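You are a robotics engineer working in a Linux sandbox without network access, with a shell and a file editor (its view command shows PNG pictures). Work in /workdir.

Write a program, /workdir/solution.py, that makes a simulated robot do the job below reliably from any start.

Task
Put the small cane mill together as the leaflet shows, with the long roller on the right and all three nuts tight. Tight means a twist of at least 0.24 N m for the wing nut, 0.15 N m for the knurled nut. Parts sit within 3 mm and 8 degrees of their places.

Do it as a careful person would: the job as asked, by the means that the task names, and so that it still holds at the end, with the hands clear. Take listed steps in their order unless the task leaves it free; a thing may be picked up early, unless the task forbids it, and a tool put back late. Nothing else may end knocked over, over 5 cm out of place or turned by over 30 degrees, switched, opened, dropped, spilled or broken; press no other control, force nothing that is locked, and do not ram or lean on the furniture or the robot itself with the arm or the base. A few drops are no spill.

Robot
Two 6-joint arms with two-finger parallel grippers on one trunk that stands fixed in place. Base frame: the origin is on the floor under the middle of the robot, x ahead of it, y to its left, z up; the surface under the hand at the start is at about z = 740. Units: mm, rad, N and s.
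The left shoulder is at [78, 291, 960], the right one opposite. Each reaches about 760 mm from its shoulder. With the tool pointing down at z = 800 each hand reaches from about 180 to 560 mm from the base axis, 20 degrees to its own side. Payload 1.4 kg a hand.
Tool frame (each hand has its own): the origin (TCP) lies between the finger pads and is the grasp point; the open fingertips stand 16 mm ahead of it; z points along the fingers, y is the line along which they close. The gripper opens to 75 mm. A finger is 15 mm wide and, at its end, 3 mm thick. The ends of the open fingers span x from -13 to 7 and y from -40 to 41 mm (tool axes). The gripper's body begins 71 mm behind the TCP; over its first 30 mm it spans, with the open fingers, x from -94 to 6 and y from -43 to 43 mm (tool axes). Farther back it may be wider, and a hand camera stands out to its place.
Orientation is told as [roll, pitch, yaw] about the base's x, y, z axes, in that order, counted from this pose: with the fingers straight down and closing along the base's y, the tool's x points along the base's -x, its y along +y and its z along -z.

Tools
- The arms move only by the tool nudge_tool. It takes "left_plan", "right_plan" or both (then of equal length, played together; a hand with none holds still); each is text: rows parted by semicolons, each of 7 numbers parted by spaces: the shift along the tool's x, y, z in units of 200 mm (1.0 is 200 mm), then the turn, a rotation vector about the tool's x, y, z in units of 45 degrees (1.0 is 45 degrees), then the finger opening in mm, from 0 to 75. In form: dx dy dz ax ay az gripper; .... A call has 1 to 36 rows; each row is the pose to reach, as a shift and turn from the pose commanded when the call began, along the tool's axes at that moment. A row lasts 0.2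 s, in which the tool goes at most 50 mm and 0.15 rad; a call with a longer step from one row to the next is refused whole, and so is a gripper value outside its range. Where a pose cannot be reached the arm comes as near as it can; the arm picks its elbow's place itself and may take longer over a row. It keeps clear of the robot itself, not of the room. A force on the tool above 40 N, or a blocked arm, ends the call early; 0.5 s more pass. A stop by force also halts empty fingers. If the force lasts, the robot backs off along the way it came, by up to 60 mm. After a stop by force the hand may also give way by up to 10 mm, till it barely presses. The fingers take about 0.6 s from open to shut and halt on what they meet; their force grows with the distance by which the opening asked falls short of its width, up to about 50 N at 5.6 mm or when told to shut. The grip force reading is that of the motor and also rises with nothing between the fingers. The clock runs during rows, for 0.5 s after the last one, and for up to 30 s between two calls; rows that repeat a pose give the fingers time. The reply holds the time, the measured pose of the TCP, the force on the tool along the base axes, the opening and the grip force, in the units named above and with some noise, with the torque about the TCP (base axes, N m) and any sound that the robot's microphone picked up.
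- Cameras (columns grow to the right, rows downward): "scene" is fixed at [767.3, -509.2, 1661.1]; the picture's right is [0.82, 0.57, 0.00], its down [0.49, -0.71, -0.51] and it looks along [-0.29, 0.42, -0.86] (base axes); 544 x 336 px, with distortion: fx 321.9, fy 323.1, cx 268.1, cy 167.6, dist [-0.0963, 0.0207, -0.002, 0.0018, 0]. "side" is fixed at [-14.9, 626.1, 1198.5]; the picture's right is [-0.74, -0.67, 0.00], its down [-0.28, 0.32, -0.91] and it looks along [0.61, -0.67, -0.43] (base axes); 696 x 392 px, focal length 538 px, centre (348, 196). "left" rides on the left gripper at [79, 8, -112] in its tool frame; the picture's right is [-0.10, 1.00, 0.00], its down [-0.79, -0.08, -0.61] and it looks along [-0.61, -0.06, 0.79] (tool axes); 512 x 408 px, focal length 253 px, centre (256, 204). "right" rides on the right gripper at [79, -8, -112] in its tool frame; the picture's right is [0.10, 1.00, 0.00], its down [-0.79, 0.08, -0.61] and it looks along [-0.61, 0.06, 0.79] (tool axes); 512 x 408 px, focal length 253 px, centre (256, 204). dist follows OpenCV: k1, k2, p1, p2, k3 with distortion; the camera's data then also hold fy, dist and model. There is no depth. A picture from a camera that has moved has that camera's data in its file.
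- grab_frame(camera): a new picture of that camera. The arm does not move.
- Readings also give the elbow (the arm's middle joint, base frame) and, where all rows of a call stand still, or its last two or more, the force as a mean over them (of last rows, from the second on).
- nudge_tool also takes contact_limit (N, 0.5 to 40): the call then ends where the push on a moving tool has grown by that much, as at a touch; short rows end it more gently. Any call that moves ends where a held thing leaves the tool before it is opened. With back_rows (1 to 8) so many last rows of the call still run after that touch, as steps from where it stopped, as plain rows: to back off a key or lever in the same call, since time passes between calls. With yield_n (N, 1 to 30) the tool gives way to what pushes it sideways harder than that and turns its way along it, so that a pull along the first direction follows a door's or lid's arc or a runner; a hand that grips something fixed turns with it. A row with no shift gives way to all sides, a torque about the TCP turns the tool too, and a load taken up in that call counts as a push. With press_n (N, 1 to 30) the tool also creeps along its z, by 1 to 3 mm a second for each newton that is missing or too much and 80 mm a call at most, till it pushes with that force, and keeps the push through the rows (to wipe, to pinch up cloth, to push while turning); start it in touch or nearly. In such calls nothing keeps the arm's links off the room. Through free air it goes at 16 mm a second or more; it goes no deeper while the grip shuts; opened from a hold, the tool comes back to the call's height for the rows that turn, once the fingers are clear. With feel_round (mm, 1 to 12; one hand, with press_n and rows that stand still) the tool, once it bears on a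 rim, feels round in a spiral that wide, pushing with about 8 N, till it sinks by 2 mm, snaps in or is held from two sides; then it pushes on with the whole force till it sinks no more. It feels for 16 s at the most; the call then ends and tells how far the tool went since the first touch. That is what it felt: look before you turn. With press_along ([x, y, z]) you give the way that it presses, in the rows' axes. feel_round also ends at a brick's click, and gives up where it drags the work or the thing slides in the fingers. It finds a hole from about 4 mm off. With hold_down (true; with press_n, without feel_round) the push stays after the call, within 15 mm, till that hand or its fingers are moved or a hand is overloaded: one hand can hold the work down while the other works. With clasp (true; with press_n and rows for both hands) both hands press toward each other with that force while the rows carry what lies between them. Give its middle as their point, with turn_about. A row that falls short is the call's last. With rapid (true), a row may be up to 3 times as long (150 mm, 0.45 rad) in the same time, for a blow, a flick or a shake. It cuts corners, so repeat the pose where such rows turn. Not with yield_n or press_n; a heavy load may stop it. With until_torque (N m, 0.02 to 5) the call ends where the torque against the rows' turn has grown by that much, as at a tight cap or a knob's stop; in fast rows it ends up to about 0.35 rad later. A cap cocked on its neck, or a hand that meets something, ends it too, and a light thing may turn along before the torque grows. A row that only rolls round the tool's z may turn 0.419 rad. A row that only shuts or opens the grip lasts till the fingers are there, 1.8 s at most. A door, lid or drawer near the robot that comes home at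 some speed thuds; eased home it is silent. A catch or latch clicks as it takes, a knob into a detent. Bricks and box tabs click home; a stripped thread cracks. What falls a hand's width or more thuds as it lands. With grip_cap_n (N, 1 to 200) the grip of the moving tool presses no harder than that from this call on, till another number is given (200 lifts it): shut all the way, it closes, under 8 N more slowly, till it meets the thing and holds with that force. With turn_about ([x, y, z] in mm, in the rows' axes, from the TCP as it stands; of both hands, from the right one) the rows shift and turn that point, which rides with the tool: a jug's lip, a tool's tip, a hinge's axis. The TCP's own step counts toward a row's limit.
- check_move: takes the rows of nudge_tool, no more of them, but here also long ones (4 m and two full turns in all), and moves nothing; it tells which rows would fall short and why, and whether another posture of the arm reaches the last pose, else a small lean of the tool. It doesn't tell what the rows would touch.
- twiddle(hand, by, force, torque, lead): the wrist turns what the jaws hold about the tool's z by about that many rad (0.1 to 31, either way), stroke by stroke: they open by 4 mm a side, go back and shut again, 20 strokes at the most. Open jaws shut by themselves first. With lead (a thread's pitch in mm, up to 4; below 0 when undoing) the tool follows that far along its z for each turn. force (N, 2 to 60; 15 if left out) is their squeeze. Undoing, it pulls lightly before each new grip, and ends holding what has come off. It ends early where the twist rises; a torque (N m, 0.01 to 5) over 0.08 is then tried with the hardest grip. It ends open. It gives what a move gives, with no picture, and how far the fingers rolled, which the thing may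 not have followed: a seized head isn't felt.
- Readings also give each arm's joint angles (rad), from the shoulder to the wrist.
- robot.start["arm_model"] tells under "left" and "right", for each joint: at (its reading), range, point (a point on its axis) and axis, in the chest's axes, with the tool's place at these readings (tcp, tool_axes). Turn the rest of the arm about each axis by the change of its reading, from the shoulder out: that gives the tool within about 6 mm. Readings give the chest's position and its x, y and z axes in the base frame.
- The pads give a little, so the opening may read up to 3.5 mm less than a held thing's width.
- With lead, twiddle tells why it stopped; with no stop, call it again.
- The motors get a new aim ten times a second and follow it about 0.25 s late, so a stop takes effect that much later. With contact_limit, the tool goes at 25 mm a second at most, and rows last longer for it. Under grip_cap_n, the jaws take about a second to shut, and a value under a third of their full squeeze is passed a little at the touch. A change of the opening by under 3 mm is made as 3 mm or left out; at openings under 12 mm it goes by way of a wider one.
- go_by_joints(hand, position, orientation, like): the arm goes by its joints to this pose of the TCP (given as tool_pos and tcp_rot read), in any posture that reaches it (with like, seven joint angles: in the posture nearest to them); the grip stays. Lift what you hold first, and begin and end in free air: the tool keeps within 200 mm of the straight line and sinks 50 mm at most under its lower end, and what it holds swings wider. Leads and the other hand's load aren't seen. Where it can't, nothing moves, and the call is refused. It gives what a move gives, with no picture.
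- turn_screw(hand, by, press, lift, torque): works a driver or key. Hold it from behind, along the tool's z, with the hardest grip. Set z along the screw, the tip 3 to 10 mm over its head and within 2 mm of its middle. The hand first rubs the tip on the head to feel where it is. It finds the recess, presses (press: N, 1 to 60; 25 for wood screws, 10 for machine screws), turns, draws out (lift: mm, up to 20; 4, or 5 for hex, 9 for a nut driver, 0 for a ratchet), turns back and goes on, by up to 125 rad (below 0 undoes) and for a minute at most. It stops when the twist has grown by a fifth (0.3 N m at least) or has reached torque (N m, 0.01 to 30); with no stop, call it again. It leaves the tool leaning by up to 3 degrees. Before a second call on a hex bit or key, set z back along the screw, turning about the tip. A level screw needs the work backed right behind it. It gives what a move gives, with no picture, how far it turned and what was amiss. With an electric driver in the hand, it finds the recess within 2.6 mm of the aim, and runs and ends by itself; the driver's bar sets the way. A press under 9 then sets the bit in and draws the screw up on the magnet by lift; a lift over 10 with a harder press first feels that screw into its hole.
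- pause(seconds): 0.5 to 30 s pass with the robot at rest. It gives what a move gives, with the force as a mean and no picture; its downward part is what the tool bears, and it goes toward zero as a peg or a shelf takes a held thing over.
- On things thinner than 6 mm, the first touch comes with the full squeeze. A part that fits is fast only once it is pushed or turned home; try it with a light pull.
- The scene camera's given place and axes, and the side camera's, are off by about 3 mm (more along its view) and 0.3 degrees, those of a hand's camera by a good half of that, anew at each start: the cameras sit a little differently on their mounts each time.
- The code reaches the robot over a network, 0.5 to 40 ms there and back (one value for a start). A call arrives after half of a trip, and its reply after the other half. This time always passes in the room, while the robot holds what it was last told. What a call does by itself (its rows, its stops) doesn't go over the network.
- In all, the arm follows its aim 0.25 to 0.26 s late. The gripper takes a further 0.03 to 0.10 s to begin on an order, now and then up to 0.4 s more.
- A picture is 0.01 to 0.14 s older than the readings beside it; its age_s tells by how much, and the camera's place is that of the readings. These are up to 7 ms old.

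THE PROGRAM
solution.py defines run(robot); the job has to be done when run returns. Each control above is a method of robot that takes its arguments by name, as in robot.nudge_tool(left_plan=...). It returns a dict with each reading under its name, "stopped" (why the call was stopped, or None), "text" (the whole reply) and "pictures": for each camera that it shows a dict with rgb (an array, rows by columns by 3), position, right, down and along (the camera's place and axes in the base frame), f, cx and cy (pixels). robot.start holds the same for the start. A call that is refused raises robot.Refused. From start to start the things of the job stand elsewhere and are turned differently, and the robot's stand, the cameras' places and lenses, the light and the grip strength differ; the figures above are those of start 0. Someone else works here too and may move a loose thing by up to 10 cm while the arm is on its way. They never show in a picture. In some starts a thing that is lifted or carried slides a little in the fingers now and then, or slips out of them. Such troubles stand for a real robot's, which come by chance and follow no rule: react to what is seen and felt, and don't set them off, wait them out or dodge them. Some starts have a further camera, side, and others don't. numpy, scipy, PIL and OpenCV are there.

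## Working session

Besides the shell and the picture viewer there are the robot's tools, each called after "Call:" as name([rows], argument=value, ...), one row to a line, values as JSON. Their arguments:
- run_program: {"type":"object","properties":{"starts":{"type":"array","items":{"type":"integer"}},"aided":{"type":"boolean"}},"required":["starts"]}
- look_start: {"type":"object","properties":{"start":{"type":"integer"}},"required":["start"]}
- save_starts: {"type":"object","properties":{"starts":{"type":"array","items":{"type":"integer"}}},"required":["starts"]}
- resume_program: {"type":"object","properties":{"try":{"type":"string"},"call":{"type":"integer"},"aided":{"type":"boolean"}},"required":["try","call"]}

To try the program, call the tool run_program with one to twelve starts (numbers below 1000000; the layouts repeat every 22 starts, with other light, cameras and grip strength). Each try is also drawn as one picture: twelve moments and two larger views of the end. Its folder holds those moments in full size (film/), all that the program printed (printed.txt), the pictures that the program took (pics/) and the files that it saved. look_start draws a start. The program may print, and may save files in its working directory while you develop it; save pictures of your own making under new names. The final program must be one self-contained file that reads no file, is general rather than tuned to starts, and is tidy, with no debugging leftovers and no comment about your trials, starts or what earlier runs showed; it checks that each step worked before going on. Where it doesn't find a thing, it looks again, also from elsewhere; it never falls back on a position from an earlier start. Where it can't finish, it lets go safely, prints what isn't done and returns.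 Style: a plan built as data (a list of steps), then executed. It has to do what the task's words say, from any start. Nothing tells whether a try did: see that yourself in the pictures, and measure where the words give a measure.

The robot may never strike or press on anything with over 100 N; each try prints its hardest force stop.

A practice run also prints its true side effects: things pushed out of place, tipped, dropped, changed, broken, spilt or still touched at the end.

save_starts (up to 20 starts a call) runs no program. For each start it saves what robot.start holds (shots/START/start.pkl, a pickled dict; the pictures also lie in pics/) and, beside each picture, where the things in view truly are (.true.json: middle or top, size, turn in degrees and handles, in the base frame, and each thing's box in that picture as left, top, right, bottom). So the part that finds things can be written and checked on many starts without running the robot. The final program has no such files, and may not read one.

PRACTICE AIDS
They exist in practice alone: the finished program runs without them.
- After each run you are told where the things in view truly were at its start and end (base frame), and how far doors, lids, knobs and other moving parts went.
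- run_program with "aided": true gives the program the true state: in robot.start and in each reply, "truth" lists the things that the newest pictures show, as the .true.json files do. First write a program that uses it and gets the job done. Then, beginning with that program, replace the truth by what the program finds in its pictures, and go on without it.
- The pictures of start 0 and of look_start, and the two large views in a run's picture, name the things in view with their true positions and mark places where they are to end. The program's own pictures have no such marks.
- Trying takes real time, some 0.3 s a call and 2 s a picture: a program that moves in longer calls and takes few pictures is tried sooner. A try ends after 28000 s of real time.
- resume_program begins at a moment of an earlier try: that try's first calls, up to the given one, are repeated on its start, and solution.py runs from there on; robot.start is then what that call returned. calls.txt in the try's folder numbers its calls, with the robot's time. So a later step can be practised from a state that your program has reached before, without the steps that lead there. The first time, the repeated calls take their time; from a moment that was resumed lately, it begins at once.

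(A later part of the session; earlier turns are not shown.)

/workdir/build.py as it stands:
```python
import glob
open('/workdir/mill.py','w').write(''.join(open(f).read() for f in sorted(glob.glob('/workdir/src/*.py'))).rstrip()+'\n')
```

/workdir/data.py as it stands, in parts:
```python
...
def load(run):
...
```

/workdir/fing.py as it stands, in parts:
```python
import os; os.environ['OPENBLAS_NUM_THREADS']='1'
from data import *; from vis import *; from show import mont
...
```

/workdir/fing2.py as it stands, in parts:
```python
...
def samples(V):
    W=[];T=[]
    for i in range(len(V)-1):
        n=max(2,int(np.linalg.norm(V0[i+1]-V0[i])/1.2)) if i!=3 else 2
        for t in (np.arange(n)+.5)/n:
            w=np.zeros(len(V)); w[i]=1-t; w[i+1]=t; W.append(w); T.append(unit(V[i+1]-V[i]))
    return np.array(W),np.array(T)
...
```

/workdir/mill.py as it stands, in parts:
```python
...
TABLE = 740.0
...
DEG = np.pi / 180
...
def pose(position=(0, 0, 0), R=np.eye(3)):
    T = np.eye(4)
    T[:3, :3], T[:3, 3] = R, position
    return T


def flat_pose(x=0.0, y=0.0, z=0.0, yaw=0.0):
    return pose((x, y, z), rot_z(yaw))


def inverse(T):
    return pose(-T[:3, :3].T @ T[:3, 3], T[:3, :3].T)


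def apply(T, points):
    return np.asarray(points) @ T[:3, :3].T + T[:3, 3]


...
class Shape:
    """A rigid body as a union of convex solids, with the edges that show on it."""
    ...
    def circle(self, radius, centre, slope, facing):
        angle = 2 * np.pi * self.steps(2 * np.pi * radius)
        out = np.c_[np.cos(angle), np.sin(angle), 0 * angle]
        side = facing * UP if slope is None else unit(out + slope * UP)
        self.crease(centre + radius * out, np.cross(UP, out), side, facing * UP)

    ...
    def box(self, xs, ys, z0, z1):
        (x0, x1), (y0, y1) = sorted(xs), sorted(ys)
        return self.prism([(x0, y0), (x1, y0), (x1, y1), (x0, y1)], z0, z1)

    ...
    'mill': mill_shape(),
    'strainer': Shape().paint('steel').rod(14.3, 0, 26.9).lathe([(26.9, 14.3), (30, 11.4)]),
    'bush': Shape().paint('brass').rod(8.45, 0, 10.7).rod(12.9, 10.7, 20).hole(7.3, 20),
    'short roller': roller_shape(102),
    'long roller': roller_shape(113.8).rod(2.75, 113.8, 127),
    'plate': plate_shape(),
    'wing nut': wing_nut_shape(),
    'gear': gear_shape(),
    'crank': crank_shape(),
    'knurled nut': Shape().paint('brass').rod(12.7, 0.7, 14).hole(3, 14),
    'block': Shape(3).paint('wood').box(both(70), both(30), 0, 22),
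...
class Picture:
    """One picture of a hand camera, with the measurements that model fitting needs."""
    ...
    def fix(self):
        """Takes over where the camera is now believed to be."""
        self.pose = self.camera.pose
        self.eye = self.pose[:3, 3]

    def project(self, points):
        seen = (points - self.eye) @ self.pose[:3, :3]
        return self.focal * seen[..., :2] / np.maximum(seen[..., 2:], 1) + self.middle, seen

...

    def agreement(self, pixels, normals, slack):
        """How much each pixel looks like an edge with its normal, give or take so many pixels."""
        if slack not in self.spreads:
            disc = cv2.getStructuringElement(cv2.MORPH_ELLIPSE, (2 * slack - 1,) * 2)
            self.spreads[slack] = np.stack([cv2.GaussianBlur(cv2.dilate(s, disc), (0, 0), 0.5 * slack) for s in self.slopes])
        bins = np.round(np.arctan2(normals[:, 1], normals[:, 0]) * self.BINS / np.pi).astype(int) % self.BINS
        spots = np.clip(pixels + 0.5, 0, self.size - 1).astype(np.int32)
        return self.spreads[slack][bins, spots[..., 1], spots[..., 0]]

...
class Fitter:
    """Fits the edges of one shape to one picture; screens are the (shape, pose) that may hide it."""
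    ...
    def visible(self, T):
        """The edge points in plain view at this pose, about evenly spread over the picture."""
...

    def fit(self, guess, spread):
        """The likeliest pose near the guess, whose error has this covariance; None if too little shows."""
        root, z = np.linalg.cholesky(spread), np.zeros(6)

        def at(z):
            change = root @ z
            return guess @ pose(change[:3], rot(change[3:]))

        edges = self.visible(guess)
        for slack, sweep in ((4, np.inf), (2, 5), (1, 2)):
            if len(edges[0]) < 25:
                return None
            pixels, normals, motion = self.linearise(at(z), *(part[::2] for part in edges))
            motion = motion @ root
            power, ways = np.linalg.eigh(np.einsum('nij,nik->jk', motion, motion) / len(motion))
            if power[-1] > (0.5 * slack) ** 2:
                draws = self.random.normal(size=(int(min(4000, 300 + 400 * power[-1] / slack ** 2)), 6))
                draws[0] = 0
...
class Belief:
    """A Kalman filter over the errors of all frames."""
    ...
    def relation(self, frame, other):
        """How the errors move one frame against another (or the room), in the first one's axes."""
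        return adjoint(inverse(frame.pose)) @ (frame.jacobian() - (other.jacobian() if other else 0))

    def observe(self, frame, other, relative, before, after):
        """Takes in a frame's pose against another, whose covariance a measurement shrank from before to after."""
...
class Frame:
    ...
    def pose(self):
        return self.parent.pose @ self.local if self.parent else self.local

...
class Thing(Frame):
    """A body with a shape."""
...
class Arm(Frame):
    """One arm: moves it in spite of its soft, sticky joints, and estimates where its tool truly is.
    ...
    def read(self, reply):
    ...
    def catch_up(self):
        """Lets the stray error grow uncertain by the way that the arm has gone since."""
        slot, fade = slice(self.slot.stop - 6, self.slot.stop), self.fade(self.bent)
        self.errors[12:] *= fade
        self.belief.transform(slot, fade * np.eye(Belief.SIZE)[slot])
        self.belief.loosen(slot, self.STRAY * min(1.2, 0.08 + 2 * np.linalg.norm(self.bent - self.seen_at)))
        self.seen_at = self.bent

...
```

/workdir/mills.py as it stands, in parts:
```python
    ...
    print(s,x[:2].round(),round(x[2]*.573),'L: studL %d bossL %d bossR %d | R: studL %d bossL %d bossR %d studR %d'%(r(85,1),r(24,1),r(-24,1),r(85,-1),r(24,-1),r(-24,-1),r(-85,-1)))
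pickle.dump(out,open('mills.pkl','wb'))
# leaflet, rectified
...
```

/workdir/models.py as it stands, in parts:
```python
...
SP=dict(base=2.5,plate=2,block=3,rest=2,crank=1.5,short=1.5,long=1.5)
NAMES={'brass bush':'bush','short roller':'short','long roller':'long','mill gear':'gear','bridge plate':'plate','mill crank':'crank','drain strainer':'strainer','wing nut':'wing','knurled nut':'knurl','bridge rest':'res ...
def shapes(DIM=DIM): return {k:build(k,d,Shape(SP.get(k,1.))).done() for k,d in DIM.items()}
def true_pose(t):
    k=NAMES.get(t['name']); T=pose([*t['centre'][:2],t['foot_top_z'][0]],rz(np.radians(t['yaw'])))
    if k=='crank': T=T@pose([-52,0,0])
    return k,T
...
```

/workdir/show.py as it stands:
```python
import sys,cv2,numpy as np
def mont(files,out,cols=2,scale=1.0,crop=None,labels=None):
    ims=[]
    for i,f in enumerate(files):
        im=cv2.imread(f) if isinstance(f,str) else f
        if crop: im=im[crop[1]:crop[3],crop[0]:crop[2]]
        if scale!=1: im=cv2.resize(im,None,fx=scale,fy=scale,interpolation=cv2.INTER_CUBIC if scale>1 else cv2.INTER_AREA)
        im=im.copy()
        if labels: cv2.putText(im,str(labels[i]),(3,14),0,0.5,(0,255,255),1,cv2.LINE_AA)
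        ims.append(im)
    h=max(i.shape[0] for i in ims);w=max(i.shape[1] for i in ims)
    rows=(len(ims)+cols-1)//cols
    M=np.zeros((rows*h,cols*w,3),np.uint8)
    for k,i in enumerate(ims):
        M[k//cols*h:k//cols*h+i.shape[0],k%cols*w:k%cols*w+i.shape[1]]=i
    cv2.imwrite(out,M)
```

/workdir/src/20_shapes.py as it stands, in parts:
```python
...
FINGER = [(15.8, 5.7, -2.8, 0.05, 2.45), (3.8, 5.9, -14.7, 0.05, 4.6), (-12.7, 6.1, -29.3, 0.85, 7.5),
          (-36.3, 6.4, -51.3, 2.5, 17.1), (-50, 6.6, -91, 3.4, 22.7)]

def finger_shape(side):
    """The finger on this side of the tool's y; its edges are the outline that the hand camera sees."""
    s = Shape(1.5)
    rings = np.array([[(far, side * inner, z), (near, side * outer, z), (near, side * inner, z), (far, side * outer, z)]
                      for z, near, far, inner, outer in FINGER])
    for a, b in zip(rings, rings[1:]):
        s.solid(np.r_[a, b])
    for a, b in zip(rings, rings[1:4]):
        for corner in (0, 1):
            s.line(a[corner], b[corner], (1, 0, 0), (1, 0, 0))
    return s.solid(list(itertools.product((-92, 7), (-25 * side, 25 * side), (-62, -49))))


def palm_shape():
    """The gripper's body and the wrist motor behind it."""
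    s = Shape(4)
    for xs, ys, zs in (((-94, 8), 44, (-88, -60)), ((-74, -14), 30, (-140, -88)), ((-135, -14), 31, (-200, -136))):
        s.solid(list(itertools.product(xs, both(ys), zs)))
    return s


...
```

View /workdir/v/a.png

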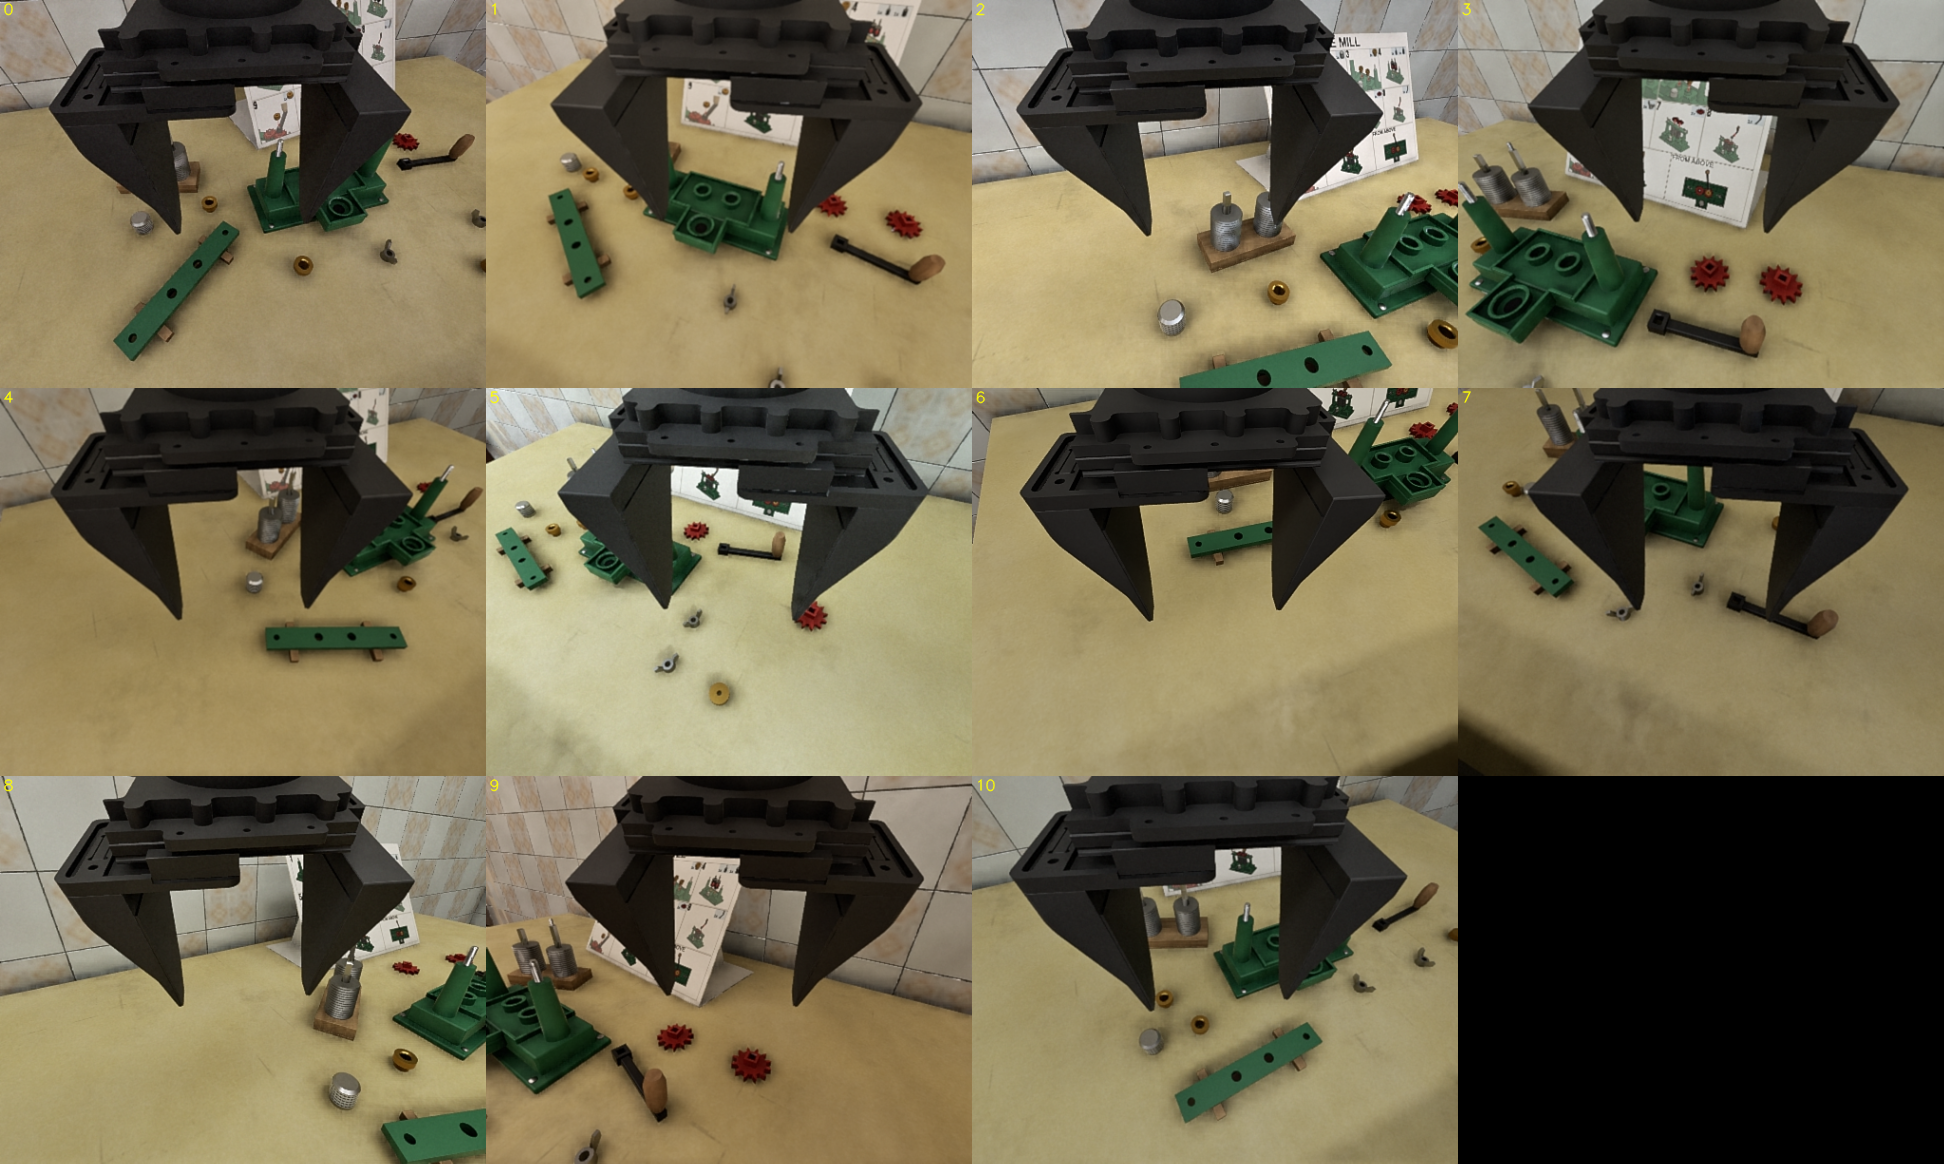

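```bash
cd /workdir && python3 - <<'E'
p='src/30_sight.py'; s=open(p).read()
s=s.replace('''    def fit(self, guess, spread):
        """The likeliest pose near the guess, whose error has this covariance; None if too little shows."""''','''    def fit(self, guess, spread, widest=np.inf):
        """The likeliest pose near the guess, whose error has this covariance; None if too little shows.

        The search keeps within about the widest number of pixels.
        """''').replace("((4, np.inf), (2, 5), (1, 2))","((4, widest), (2, 5), (1, 2))")
s=s.replace('''    def agreement(self''','''    def outline(self, shape, T):
        """The pixels that a shape covers."""
        mask = np.zeros(self.rgb.shape[:2], np.uint8)
        for solid in shape.solids:
            pixels, seen = self.project(apply(T, solid))
            if seen[:, 2].min() > 5:
                cv2.fillConvexPoly(mask, cv2.convexHull((pixels * 16).astype(np.int32)), 1, shift=4)
        return mask

    def agreement(self''')
open(p,'w').write(s)
E
cat > src/60_world.py <<'E'
# ------------------------------------------------------------------------------------- world

class World:
    """What is known of the table and the hands, kept up to date by pictures."""

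    GRAIN = np.diag(np.square([0.08] * 3 + [0.0015] * 3))
    SURE = 0.42

    def __init__(self, robot):
        self.robot, self.belief = robot, Belief()
        self.left, self.right = self.arms = [Arm(robot, self.belief, side) for side in ('left', 'right')]
        self.things = []

    def fitter(self, picture, shape, but=None):
        bodies = [body for body in self.things + self.left.parts + self.right.parts if body is not but]
        return Fitter(picture, shape, [(body.shape, body.pose) for body in bodies if body.kind != 'camera'])

    def sight(self, picture, thing, widest=np.inf):
        """Fits a thing to the picture and, if it is there, learns from that; None if too little shows."""
        rows = self.belief.relation(thing, picture.camera)
        spread = rows @ self.belief.spread @ rows.T + self.GRAIN
        fit = self.fitter(picture, thing.shape, thing).fit(thing.pose, spread, widest)
        if fit and fit.share > self.SURE:
            self.belief.observe(thing, picture.camera, inverse(picture.pose) @ fit.pose, spread, fit.spread)
            picture.fix()
        return fit


E
python3 build.py
cat > dev.py <<'E'
import os; os.environ['OPENBLAS_NUM_THREADS']='1'
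import sys,pickle,time,copy; sys.path.insert(0,'/workdir')
import mill
from mill import *
from show import mont
np.set_printoptions(precision=2,suppress=True,linewidth=220)
NAMES={'brass bush':'bush','short roller':'short roller','long roller':'long roller','mill gear':'gear','bridge plate':'plate','mill crank':'crank','drain strainer':'strainer','wing nut':'wing nut','knurled nut':'knurled nut','bridge rest':'rest','drilled block':'block'}
def true_pose(t):
    k=NAMES.get(t['name']); T=flat_pose(*t['centre'][:2],t['foot_top_z'][0],t['yaw']*DEG)
    return k,(T@pose([-52,0,0]) if k=='crank' else T)
def overlay(w,pic,scale=2,things=None,box=None):
    im=cv2.resize((255*(pic.rgb[:,:,::-1]/255.)**.6).astype(np.uint8),None,fx=scale,fy=scale,interpolation=cv2.INTER_CUBIC)
    for t in things or w.things+pic.camera.parent.fingers:
        f=w.fitter(pic,t.shape,t); f.MOST=900; P=f.visible(t.pose)[0]
        for p in (pic.project(apply(t.pose,P))[0]+.5)*scale-.5: cv2.circle(im,(int(p[0]*16),int(p[1]*16)),int(min(16,5*scale)),(255,0,255),-1,cv2.LINE_AA,4)
    im=np.ascontiguousarray(im[::-1,::-1])
    return im if box is None else im[int(box[1]*scale):int(box[3]*scale),int(box[0]*scale):int(box[2]*scale)]
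class Fake:
    def __init__(s,start): s.start=start
def replay(w,e):
    a=getattr(w,e['side']); a.q,a.aim,a.opening=e['q'],e['aim'],e['opening']
    for f,s in zip(a.fingers,(-.5,.5)): f.local=pose((0,s*a.opening,0))
    a.catch_up(); return a,Picture(e['pic'],a.camera)
def truth_of(k):
    import json,glob
    return [true_pose(t) for t in json.load(open(f'/workdir/shots/{k%22}/pics/000_scene.true.json'))['things'] if t['name'] in NAMES]
E
cat > col1.py <<'E'
from dev import *
mills=pickle.load(open('mills.pkl','rb')); ims=[]; samples=[]
for k in range(11):
    st,log=pickle.load(open(f'runs/010_start{k}/log.pkl','rb')); w=World(Fake(st))
    w.things=[Thing(w.belief,'mill',None,mills[k],[6,6,.1,.001,.001,.05])]
    seen={}
    for t in [t for e in log for t in e['truth']]:
        if t['name'] in NAMES: seen[tuple(t['centre'])]=true_pose(t)
    w.things+=[Thing(w.belief,n,None,T,[.5,.5,.2,.002,.002,.02]) for n,T in seen.values()]
    park={a.side:a.q for a in w.arms}
    for i in (1,2,0,4,3,6,7,5,9,8):
        for a in w.arms: a.q=a.aim=park[a.side]
        t0=time.time(); a,p=replay(w,log[i]); out=[]
        for t in a.fingers+w.things:
            f=w.sight(p,t)
            if f: out.append('%s %.2f/%d'%(t.kind[:5],f.share,f.count))
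        if k<2 or i in(1,6): print(k,i,'%.1fs'%(time.time()-t0),' '.join(out), a.errors[12:15])
        if k in(0,4) and i in(1,6): ims.append(overlay(w,p,1.8))
        # colour samples
        hand=sum(p.outline(t.shape,t.pose) for t in a.parts[:3])>0; lab=np.zeros(hand.shape,int)-1
        order=sorted(w.things,key=lambda t:(t.kind not in('block','rest'),-np.linalg.norm(t.position-p.eye)))
        anyt=np.zeros(hand.shape,bool); per={}
        for t in order:
            for s,c in zip(t.shape.solids,t.shape.colours):
                sh=Shape().solid(s); m=p.outline(sh,t.pose)>0; anyt|=m
                for kk in per: per[kk]&=~m
                per[c,t.kind]=per.get((c,t.kind),False)|m
        hd=cv2.dilate(hand.astype(np.uint8),np.ones((7,7)))>0
        yy,xx=np.mgrid[:408,:512]; d=np.dstack([(xx-p.middle[0])/p.focal,(yy-p.middle[1])/p.focal,0*xx+1])@p.pose[:3,:3].T
        G=p.eye+d*((TABLE-p.eye[2])/np.minimum(d[...,2:],-1e-3)); area=(G[...,0]>280)&(G[...,0]<720)&(abs(G[...,1]+50)<450)&~hd
        L=np.log(cv2.GaussianBlur(p.rgb.astype(np.float32),(0,0),.7)+6); F=np.dstack([L[...,0]-L[...,1],L[...,2]-L[...,1],L[...,1]]); F-=np.median(F[area],0)
        per['table','table']=area&~(cv2.dilate(anyt.astype(np.uint8),np.ones((3,3)))>0)
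        for kk,m in per.items():
            m=(cv2.erode(m.astype(np.uint8),np.ones((3,3)))>0)&~hd; X=F[m]
            if len(X): samples.append((k,kk,X[np.random.permutation(len(X))[:150]]))
        if k==0 and i==1: ims.append(cv2.resize((p.rgb[:,:,::-1]*(.5+.5*~hand[...,None])*2).clip(0,255).astype(np.uint8)[::-1,::-1],None,fx=1.8,fy=1.8))
pickle.dump(samples,open('/tmp/col.pkl','wb')); mont(ims[:4],'v/a.png',2)
E
python3 col1.py
```

```text
0 1 0.2s finge 0.83/65 finge 0.97/64 mill 0.74/260 bush 0.88/88 bush 0.80/74 gear 0.78/126 plate 0.94/260 crank 0.83/175 strai 0.77/130 wing  0.84/89 wing  0.79/46 rest 0.84/95 block 0.92/85 [-1.59 -0.98 -0.61]
0 2 0.2s finge 0.95/64 finge 0.98/64 mill 0.67/260 short 0.68/196 gear 0.79/150 bush 0.87/102 long  0.71/232 plate 0.88/145 strai 0.79/192 rest 0.71/35 block 0.83/160 [-0.36 -0.71  0.36]
0 0 0.1s finge 0.87/64 finge 0.98/64 mill 0.72/260 bush 0.72/78 short 0.75/79 gear 0.73/114 long  0.80/41 gear 0.74/56 plate 0.91/250 crank 0.78/73 strai 0.84/123 wing  0.75/63 rest 0.80/72 block 0.84/136 [ 0.59 -0.35 -0.07]
0 4 0.1s finge 0.98/64 finge 0.98/64 mill 0.64/260 short 0.76/177 gear 0.72/72 bush 0.83/89 long  0.76/186 plate 0.91/166 strai 0.78/172 rest 0.80/42 block 0.86/180 [ 0.18 -1.18  0.11]
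0 3 0.1s finge 0.97/64 finge 0.98/64 mill 0.77/126 gear 0.74/77 gear 0.75/115 plate 0.85/260 crank 0.83/108 wing  0.84/84 rest 0.78/105 [-0.32  0.19 -0.22]
0 6 0.2s finge 0.97/65 finge 0.88/65 mill 0.80/260 bush 0.86/84 short 0.80/42 gear 0.83/199 plate 0.89/260 crank 0.92/249 strai 0.83/70 wing  0.91/98 wing  0.94/105 knurl 0.93/80 rest 0.86/82 [2.8  1.3  0.86]
0 7 0.1s finge 0.83/65 finge 0.96/65 mill 0.79/260 short 0.75/88 gear 0.82/260 bush 0.87/31 long  0.68/181 gear 0.82/260 crank 0.92/260 block 0.84/80 [3.38 1.16 1.3 ]
0 5 0.1s finge 0.97/65 finge 0.90/65 mill 0.70/225 bush 0.88/71 short 0.79/78 gear 0.80/217 long  0.78/112 gear 0.83/233 plate 0.94/147 crank 0.90/196 strai 0.84/70 wing  0.87/90 wing  0.81/97 knurl 0.85/74 rest 0.81/30 [4.8  2.04 1.61]
0 9 0.1s finge 0.89/65 finge 0.95/65 mill 0.78/260 short 0.85/63 gear 0.80/260 long  0.69/141 gear 0.82/260 crank 0.87/260 block 0.83/68 [3.89 3.73 1.96]
0 8 0.1s finge 0.98/65 finge 0.97/65 mill 0.71/35 plate 0.95/175 strai 0.84/84 wing  0.87/70 knurl 0.83/72 block 0.90/36 [5.17 0.14 0.64]
1 1 0.2s finge 0.71/65 finge 0.90/64 mill 0.76/260 bush 0.81/78 bush 0.84/52 long  0.92/40 gear 0.76/102 plate 0.94/260 crank 0.84/176 strai 0.84/139 wing  0.87/90 wing  0.82/93 rest 0.78/109 block 0.90/90 [-0.19  1.05 -0.41]
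1 2 0.1s finge 0.93/64 finge 0.98/64 mill 0.69/260 bush 0.81/110 short 0.70/171 gear 0.77/174 bush 0.84/117 long  0.80/119 strai 0.82/203 block 0.84/176 [-0.47  2.65  0.82]
1 0 0.1s finge 0.90/64 finge 0.98/64 mill 0.72/260 short 0.74/111 gear 0.74/55 bush 0.83/73 gear 0.76/48 plate 0.92/260 crank 0.79/104 strai 0.80/127 wing  0.75/74 rest 0.87/98 block 0.89/124 [0.01 1.58 0.62]
1 4 0.1s finge 0.95/64 finge 0.98/64 mill 0.66/260 bush 0.84/91 short 0.79/186 gear 0.75/76 bush 0.80/105 long  0.80/181 gear 0.63/37 plate 0.92/134 strai 0.82/178 block 0.89/163 [-0.94  2.34  0.82]
1 3 0.1s finge 0.93/64 finge 0.99/64 mill 0.81/53 bush 0.88/30 bush 0.87/36 gear 0.75/144 plate 0.96/260 crank 0.83/135 wing  0.80/85 rest 0.79/82 [1.02 1.37 0.18]
1 6 0.2s finge 0.88/65 finge 0.75/65 mill 0.65/260 bush 0.72/41 gear 0.62/156 bush 0.73/66 gear 0.64/241 plate 0.68/260 crank 0.66/260 strai 0.75/86 wing  0.77/105 wing  0.79/48 rest 0.75/106 [-1.46 -0.4  -0.72]
1 7 0.1s finge 0.93/65 finge 0.84/65 mill 0.63/260 short 0.70/95 gear 0.66/260 long  0.73/192 gear 0.69/260 crank 0.79/250 block 0.77/95 [-3.65 -2.66 -0.92]
1 5 0.1s finge 0.93/65 finge 0.68/65 mill 0.57/239 bush 0.66/51 short 0.64/71 gear 0.67/204 bush 0.58/57 gear 0.67/121 plate 0.78/171 crank 0.69/243 strai 0.76/64 wing  0.66/98 wing  0.71/111 knurl 0.79/76 rest 0.66/59 [-3.74 -2.62 -0.9 ]
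1 9 0.1s finge 0.95/65 finge 0.90/65 mill 0.59/260 short 0.64/97 gear 0.63/260 long  0.73/154 gear 0.65/260 crank 0.77/260 block 0.79/64 [-4.28 -2.28 -1.5 ]
1 8 0.1s finge 0.90/65 finge 0.93/65 mill 0.59/97 bush 0.74/46 plate 0.70/260 crank 0.76/58 strai 0.77/78 wing  0.64/91 wing  0.75/109 knurl 0.72/80 rest 0.72/75 [-2.21 -1.25 -1.09]
2 1 0.2s finge 0.85/64 finge 0.97/63 mill 0.75/260 bush 0.86/76 bush 0.83/78 long  0.90/27 plate 0.94/260 crank 0.79/173 strai 0.86/132 wing  0.72/76 wing  0.77/88 rest 0.84/91 block 0.93/90 [3.31 0.48 1.  ]
2 6 0.2s finge 0.87/64 finge 0.87/64 mill 0.77/260 bush 0.79/68 gear 0.70/48 gear 0.75/174 plate 0.76/257 crank 0.84/221 strai 0.87/51 wing  0.84/96 wing  0.85/109 knurl 0.71/60 rest 0.77/91 [2.71 0.69 0.89]
3 1 0.2s finge 0.73/64 finge 0.95/64 mill 0.64/260 bush 0.77/75 bush 0.78/83 long  0.71/45 gear 0.69/94 plate 0.77/260 crank 0.61/168 strai 0.78/163 wing  0.65/80 wing  0.69/80 knurl 0.58/42 rest 0.64/86 block 0.78/94 [ 0.3  -0.2   0.29]
3 6 0.2s finge 0.88/64 finge 0.87/65 mill 0.72/260 bush 0.77/72 gear 0.67/243 plate 0.73/260 crank 0.78/179 strai 0.75/102 wing  0.77/97 wing  0.79/106 knurl 0.70/77 rest 0.65/112 [2.07 1.21 1.01]
4 1 0.2s finge 0.76/65 finge 0.96/65 mill 0.61/260 bush 0.81/84 bush 0.77/78 long  0.75/36 plate 0.76/260 crank 0.66/177 strai 0.79/136 wing  0.62/78 wing  0.75/44 rest 0.77/103 block 0.80/105 [1.03 0.17 0.27]
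4 6 0.2s finge 0.85/64 finge 0.80/65 mill 0.66/260 bush 0.81/86 bush 0.77/35 gear 0.65/237 plate 0.70/260 crank 0.70/202 strai 0.78/62 wing  0.71/91 wing  0.84/112 knurl 0.64/78 rest 0.75/103 [1.84 2.29 0.89]
5 1 0.2s finge 0.84/65 finge 0.97/64 mill 0.74/260 bush 0.84/80 bush 0.82/77 gear 0.74/184 plate 0.93/260 crank 0.91/28 strai 0.84/141 wing  0.81/87 wing  0.72/79 rest 0.81/114 block 0.90/107 [ 4.94 -0.52  1.69]
5 6 0.2s finge 0.93/65 finge 0.83/64 mill 0.75/260 bush 0.77/69 gear 0.62/93 gear 0.74/260 plate 0.84/223 crank 0.82/102 strai 0.77/84 wing  0.82/114 wing  0.79/95 knurl 0.73/88 rest 0.72/89 [1.01 0.58 0.1 ]
6 1 0.2s finge 0.91/64 finge 0.98/65 mill 0.81/260 bush 0.81/81 gear 0.82/78 bush 0.82/82 long  0.79/106 gear 0.75/88 plate 0.97/260 crank 0.76/113 strai 0.77/124 wing  0.76/34 wing  0.78/37 rest 0.80/98 block 0.93/147 [ 0.48 -0.9   0.16]
6 6 0.2s finge 0.86/65 finge 0.96/65 mill 0.82/260 bush 0.83/83 gear 0.79/230 bush 0.81/80 gear 0.79/218 plate 0.94/260 crank 0.87/207 wing  0.87/110 wing  0.85/103 knurl 0.74/81 rest 0.80/90 block 0.93/34 [ 0.21  0.96 -0.23]
7 1 0.2s finge 0.72/65 finge 0.95/64 mill 0.61/260 bush 0.77/77 bush 0.78/86 long  0.79/25 gear 0.71/62 plate 0.76/260 crank 0.51/111 strai 0.71/144 wing  0.72/89 wing  0.67/86 knurl 0.57/32 rest 0.75/100 block 0.72/71 [2.65 0.85 0.72]
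7 6 0.2s finge 0.96/64 finge 0.79/65 mill 0.71/260 gear 0.64/53 bush 0.73/68 gear 0.67/237 plate 0.85/260 crank 0.79/260 strai 0.77/105 wing  0.83/111 wing  0.85/105 knurl 0.64/60 rest 0.61/102 [-0.9  -1.23 -0.32]
8 1 0.2s finge 0.80/65 finge 0.98/65 mill 0.76/260 bush 0.86/85 bush 0.82/79 plate 0.94/260 crank 0.84/163 strai 0.81/140 wing  0.87/94 wing  0.66/68 rest 0.82/99 block 0.89/121 [1.9  0.81 0.47]
8 6 0.2s finge 0.97/64 finge 0.91/65 mill 0.70/260 bush 0.76/86 gear 0.64/102 bush 0.70/68 gear 0.65/217 plate 0.76/221 crank 0.62/256 strai 0.70/87 wing  0.80/104 wing  0.71/96 knurl 0.67/87 rest 0.68/89 block 0.85/40 [-2.32 -0.49 -0.67]
9 1 0.2s finge 0.85/64 finge 0.98/64 mill 0.77/260 bush 0.84/82 short 0.94/36 long  0.89/55 gear 0.79/92 plate 0.82/260 crank 0.85/144 strai 0.81/164 wing  0.82/82 wing  0.78/77 knurl 0.71/57 rest 0.70/114 block 0.86/169 [1.01 0.3  0.1 ]
9 6 0.2s finge 0.93/65 finge 0.87/65 mill 0.75/260 bush 0.79/70 gear 0.84/31 bush 0.82/64 gear 0.73/233 plate 0.92/260 crank 0.80/183 strai 0.77/96 wing  0.87/98 wing  0.84/100 knurl 0.73/79 rest 0.77/107 block 0.84/51 [-0.75 -0.37 -0.4 ]
10 1 0.2s finge 0.79/64 finge 0.95/65 mill 0.70/260 bush 0.78/82 bush 0.82/75 long  0.86/46 plate 0.82/260 crank 0.67/160 strai 0.83/156 wing  0.73/89 wing  0.72/79 rest 0.70/101 block 0.81/107 [ 3.08 -0.05  0.86]
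10 6 0.2s finge 0.98/64 finge 0.91/64 mill 0.64/260 bush 0.71/76 gear 0.72/32 bush 0.73/66 gear 0.63/245 plate 0.65/260 crank 0.66/256 strai 0.69/106 wing  0.76/84 wing  0.71/102 knurl 0.62/74 rest 0.53/112 [2.9  1.09 1.18]
```

View /workdir/v/a.png

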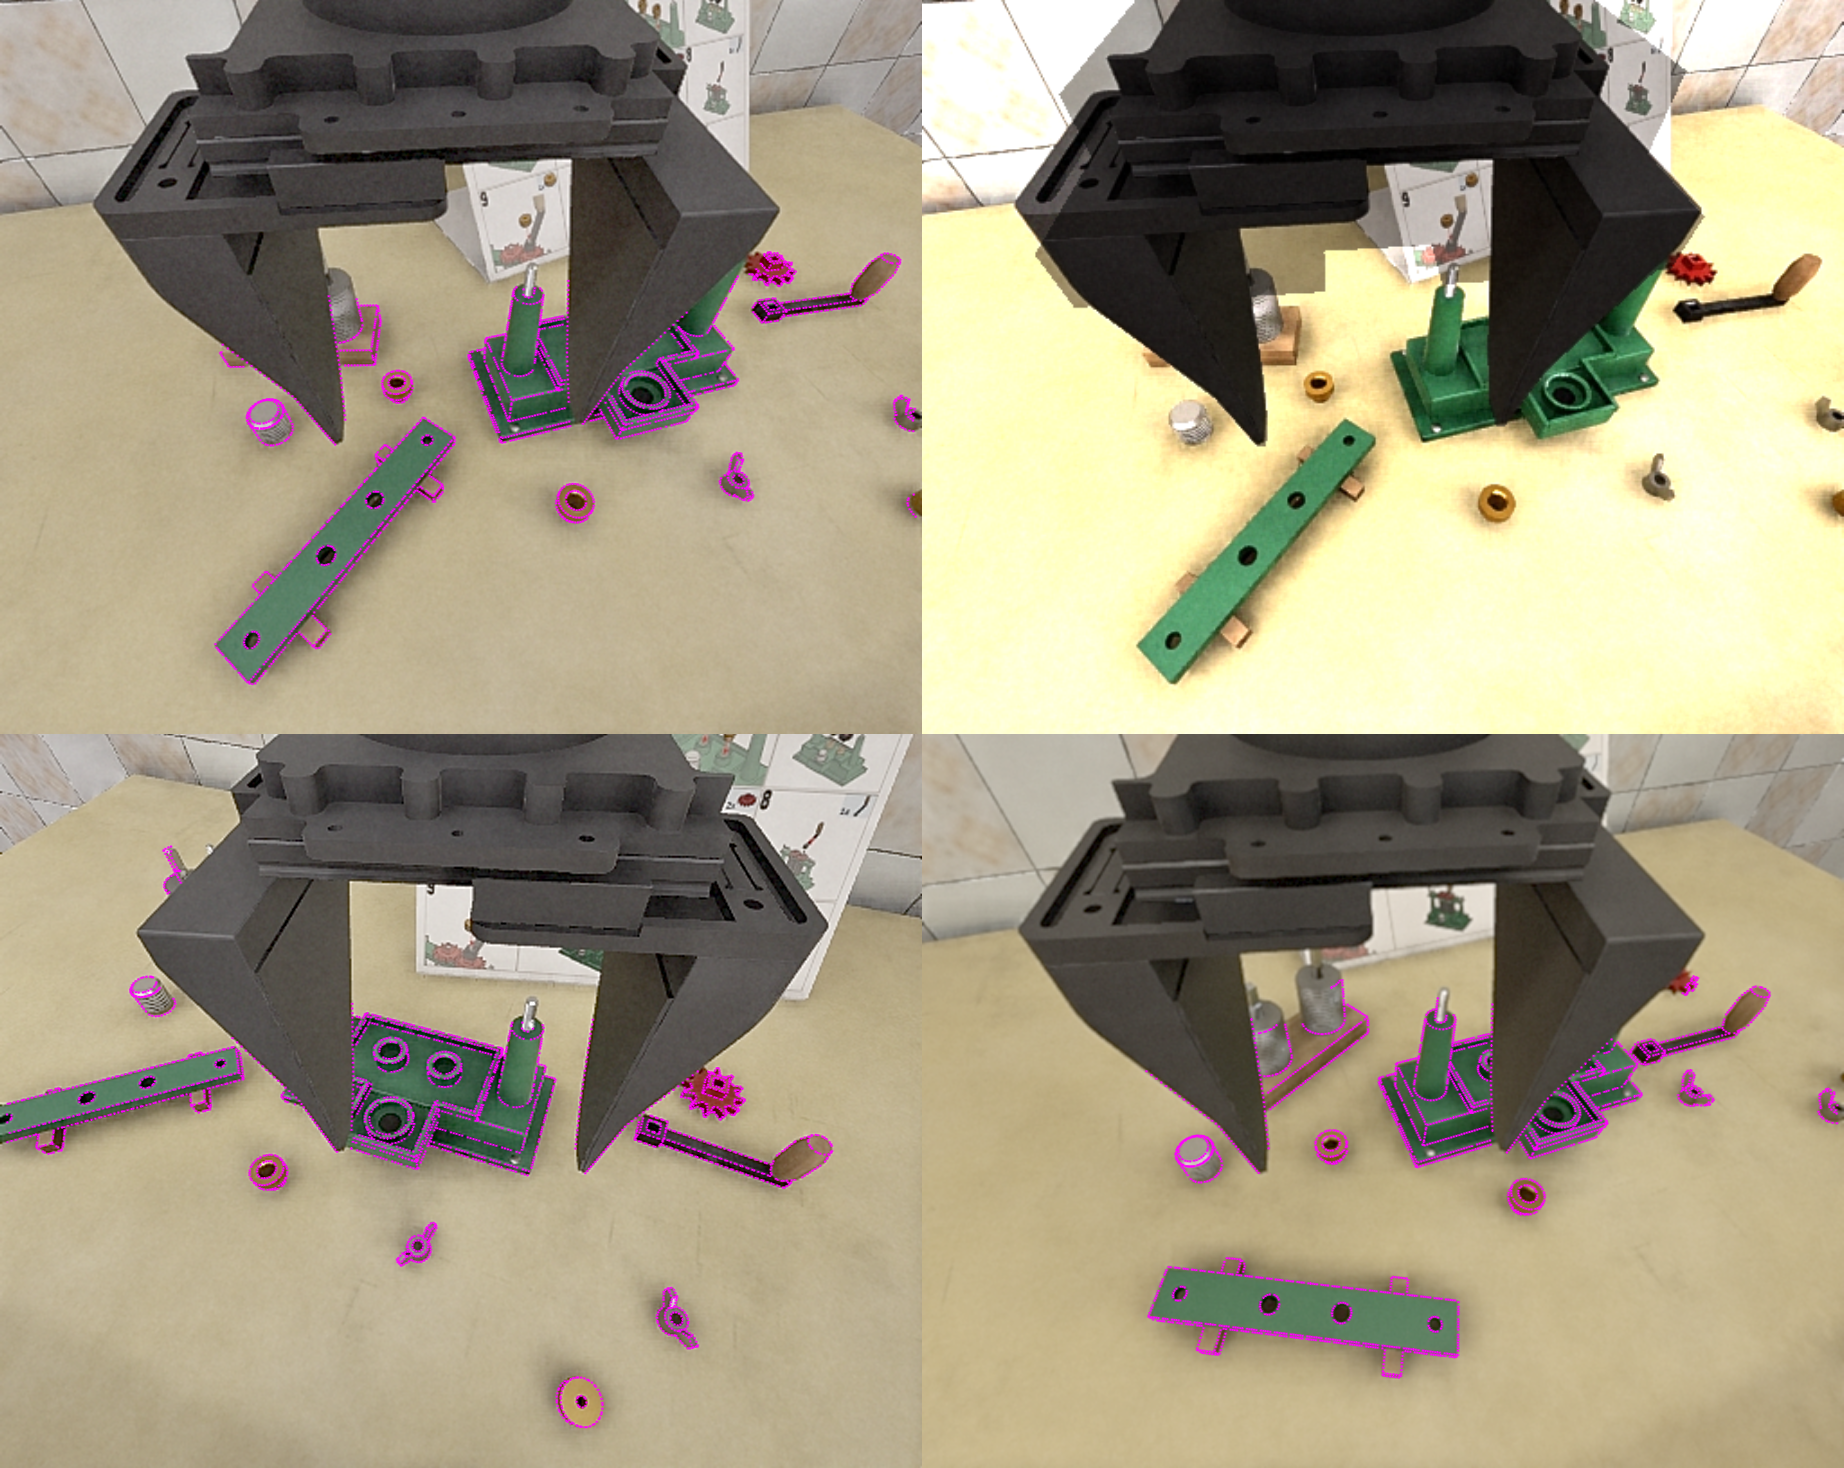

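```bash
cd /workdir && python3 - <<'E'
p='src/20_shapes.py'; s=open(p).read()
s=s.replace("(-50, 6.6, -91, 3.4, 22.7)]","(-50, 6.6, -91, 3.4, 22.7), (-66, 6.6, -91, 3.4, 25)]")
s=s.replace("(-25 * side, 25 * side), (-62, -49))","(-22 * side, 25 * side), (-72, -62))")
s=s.replace("(((-94, 8), 44, (-88, -60)), ((-74, -14), 30, (-140, -88)),","(((-94, 7), 43, (-95, -71)), ((-74, -12), 30, (-140, -95)),")
open(p,'w').write(s)
E
python3 build.py; python3 col1.py >/dev/null; cat > /tmp/m.py <<'E'
import sys; sys.path.insert(0,'/workdir')
from dev import *
S=pickle.load(open('/tmp/col.pkl','rb'))
col=dict(table=(0,200,200),green=(0,160,0),red=(0,0,255),brass=(0,120,255),steel=(255,100,0),black=(0,0,0),wood=(200,0,200))
im=np.full((800,1800,3),255,np.uint8)
import random; random.shuffle(S)
for k,(c,kind),X in S:
    for x in X[:25]:
        cv2.circle(im,(int(400+x[0]*350),int(400-x[1]*300)),1,col[c],-1); cv2.circle(im,(int(1400+x[1]*350),int(200-x[2]*200)),1,col[c],-1)
for v in np.arange(-1,1.1,.5):
    cv2.putText(im,str(v),(int(400+v*350),790),0,.5,(0,0,0)); cv2.putText(im,str(v),(0,int(400-v*300)),0,.5,(0,0,0)); cv2.putText(im,str(v),(int(1400+v*350),790),0,.5,(0,0,0)); cv2.putText(im,str(v*2-1),(950,int(200-(v*2-1)*200)),0,.5,(0,0,0))
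cv2.imwrite('v/a.png',im)
for kk in sorted({s[1] for s in S}):
    X=np.vstack([s[2] for s in S if s[1]==kk]); print(kk,len(X),np.percentile(X,[5,50,95],axis=0).T.ravel())
E
python3 /tmp/m.py
```

```text
('black', 'crank') 12100 [-0.07  0.01  0.12 -0.21  0.12  0.29 -2.51 -1.67 -1.15]
('brass', 'bush') 12486 [ 0.14  0.24  0.49 -1.03 -0.57 -0.24 -2.18 -0.81 -0.34]
('brass', 'knurled nut') 5894 [ 0.11  0.24  0.34 -0.94 -0.64 -0.27 -1.28 -0.85 -0.36]
('green', 'mill') 16500 [-1.04 -0.75 -0.37 -0.38 -0.16  0.01 -1.85 -0.96 -0.49]
('green', 'plate') 11669 [-0.73 -0.63 -0.38 -0.3  -0.05  0.01 -1.32 -0.55 -0.37]
('red', 'gear') 13556 [ 0.45  1.09  1.65 -0.21  0.08  0.23 -2.65 -1.69 -1.04]
('steel', 'long roller') 9984 [-0.09 -0.04  0.02  0.03  0.23  0.32 -1.18 -0.63 -0.14]
('steel', 'mill') 9478 [-0.11 -0.07 -0.01  0.16  0.29  0.36 -0.74 -0.05  0.34]
('steel', 'short roller') 9537 [-0.09 -0.04  0.02  0.04  0.23  0.32 -1.16 -0.6  -0.15]
('steel', 'strainer') 11771 [-0.07 -0.03  0.03 -0.04  0.2   0.31 -0.89 -0.4   0.18]
('steel', 'wing nut') 10659 [-0.05  0.02  0.07 -0.16  0.01  0.24 -1.45 -0.76 -0.24]
('table', 'table') 16500 [-0.01  0.    0.02 -0.04  0.    0.05 -0.16  0.02  0.13]
('wood', 'block') 12139 [-0.02  0.16  0.24 -0.34 -0.11  0.27 -1.45 -0.76 -0.34]
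('wood', 'crank') 10108 [ 0.16  0.21  0.27 -0.33 -0.14 -0.02 -1.33 -0.75 -0.39]
('wood', 'rest') 11201 [ 0.09  0.13  0.3  -0.48 -0.06  0.02 -1.98 -0.63 -0.31]
```

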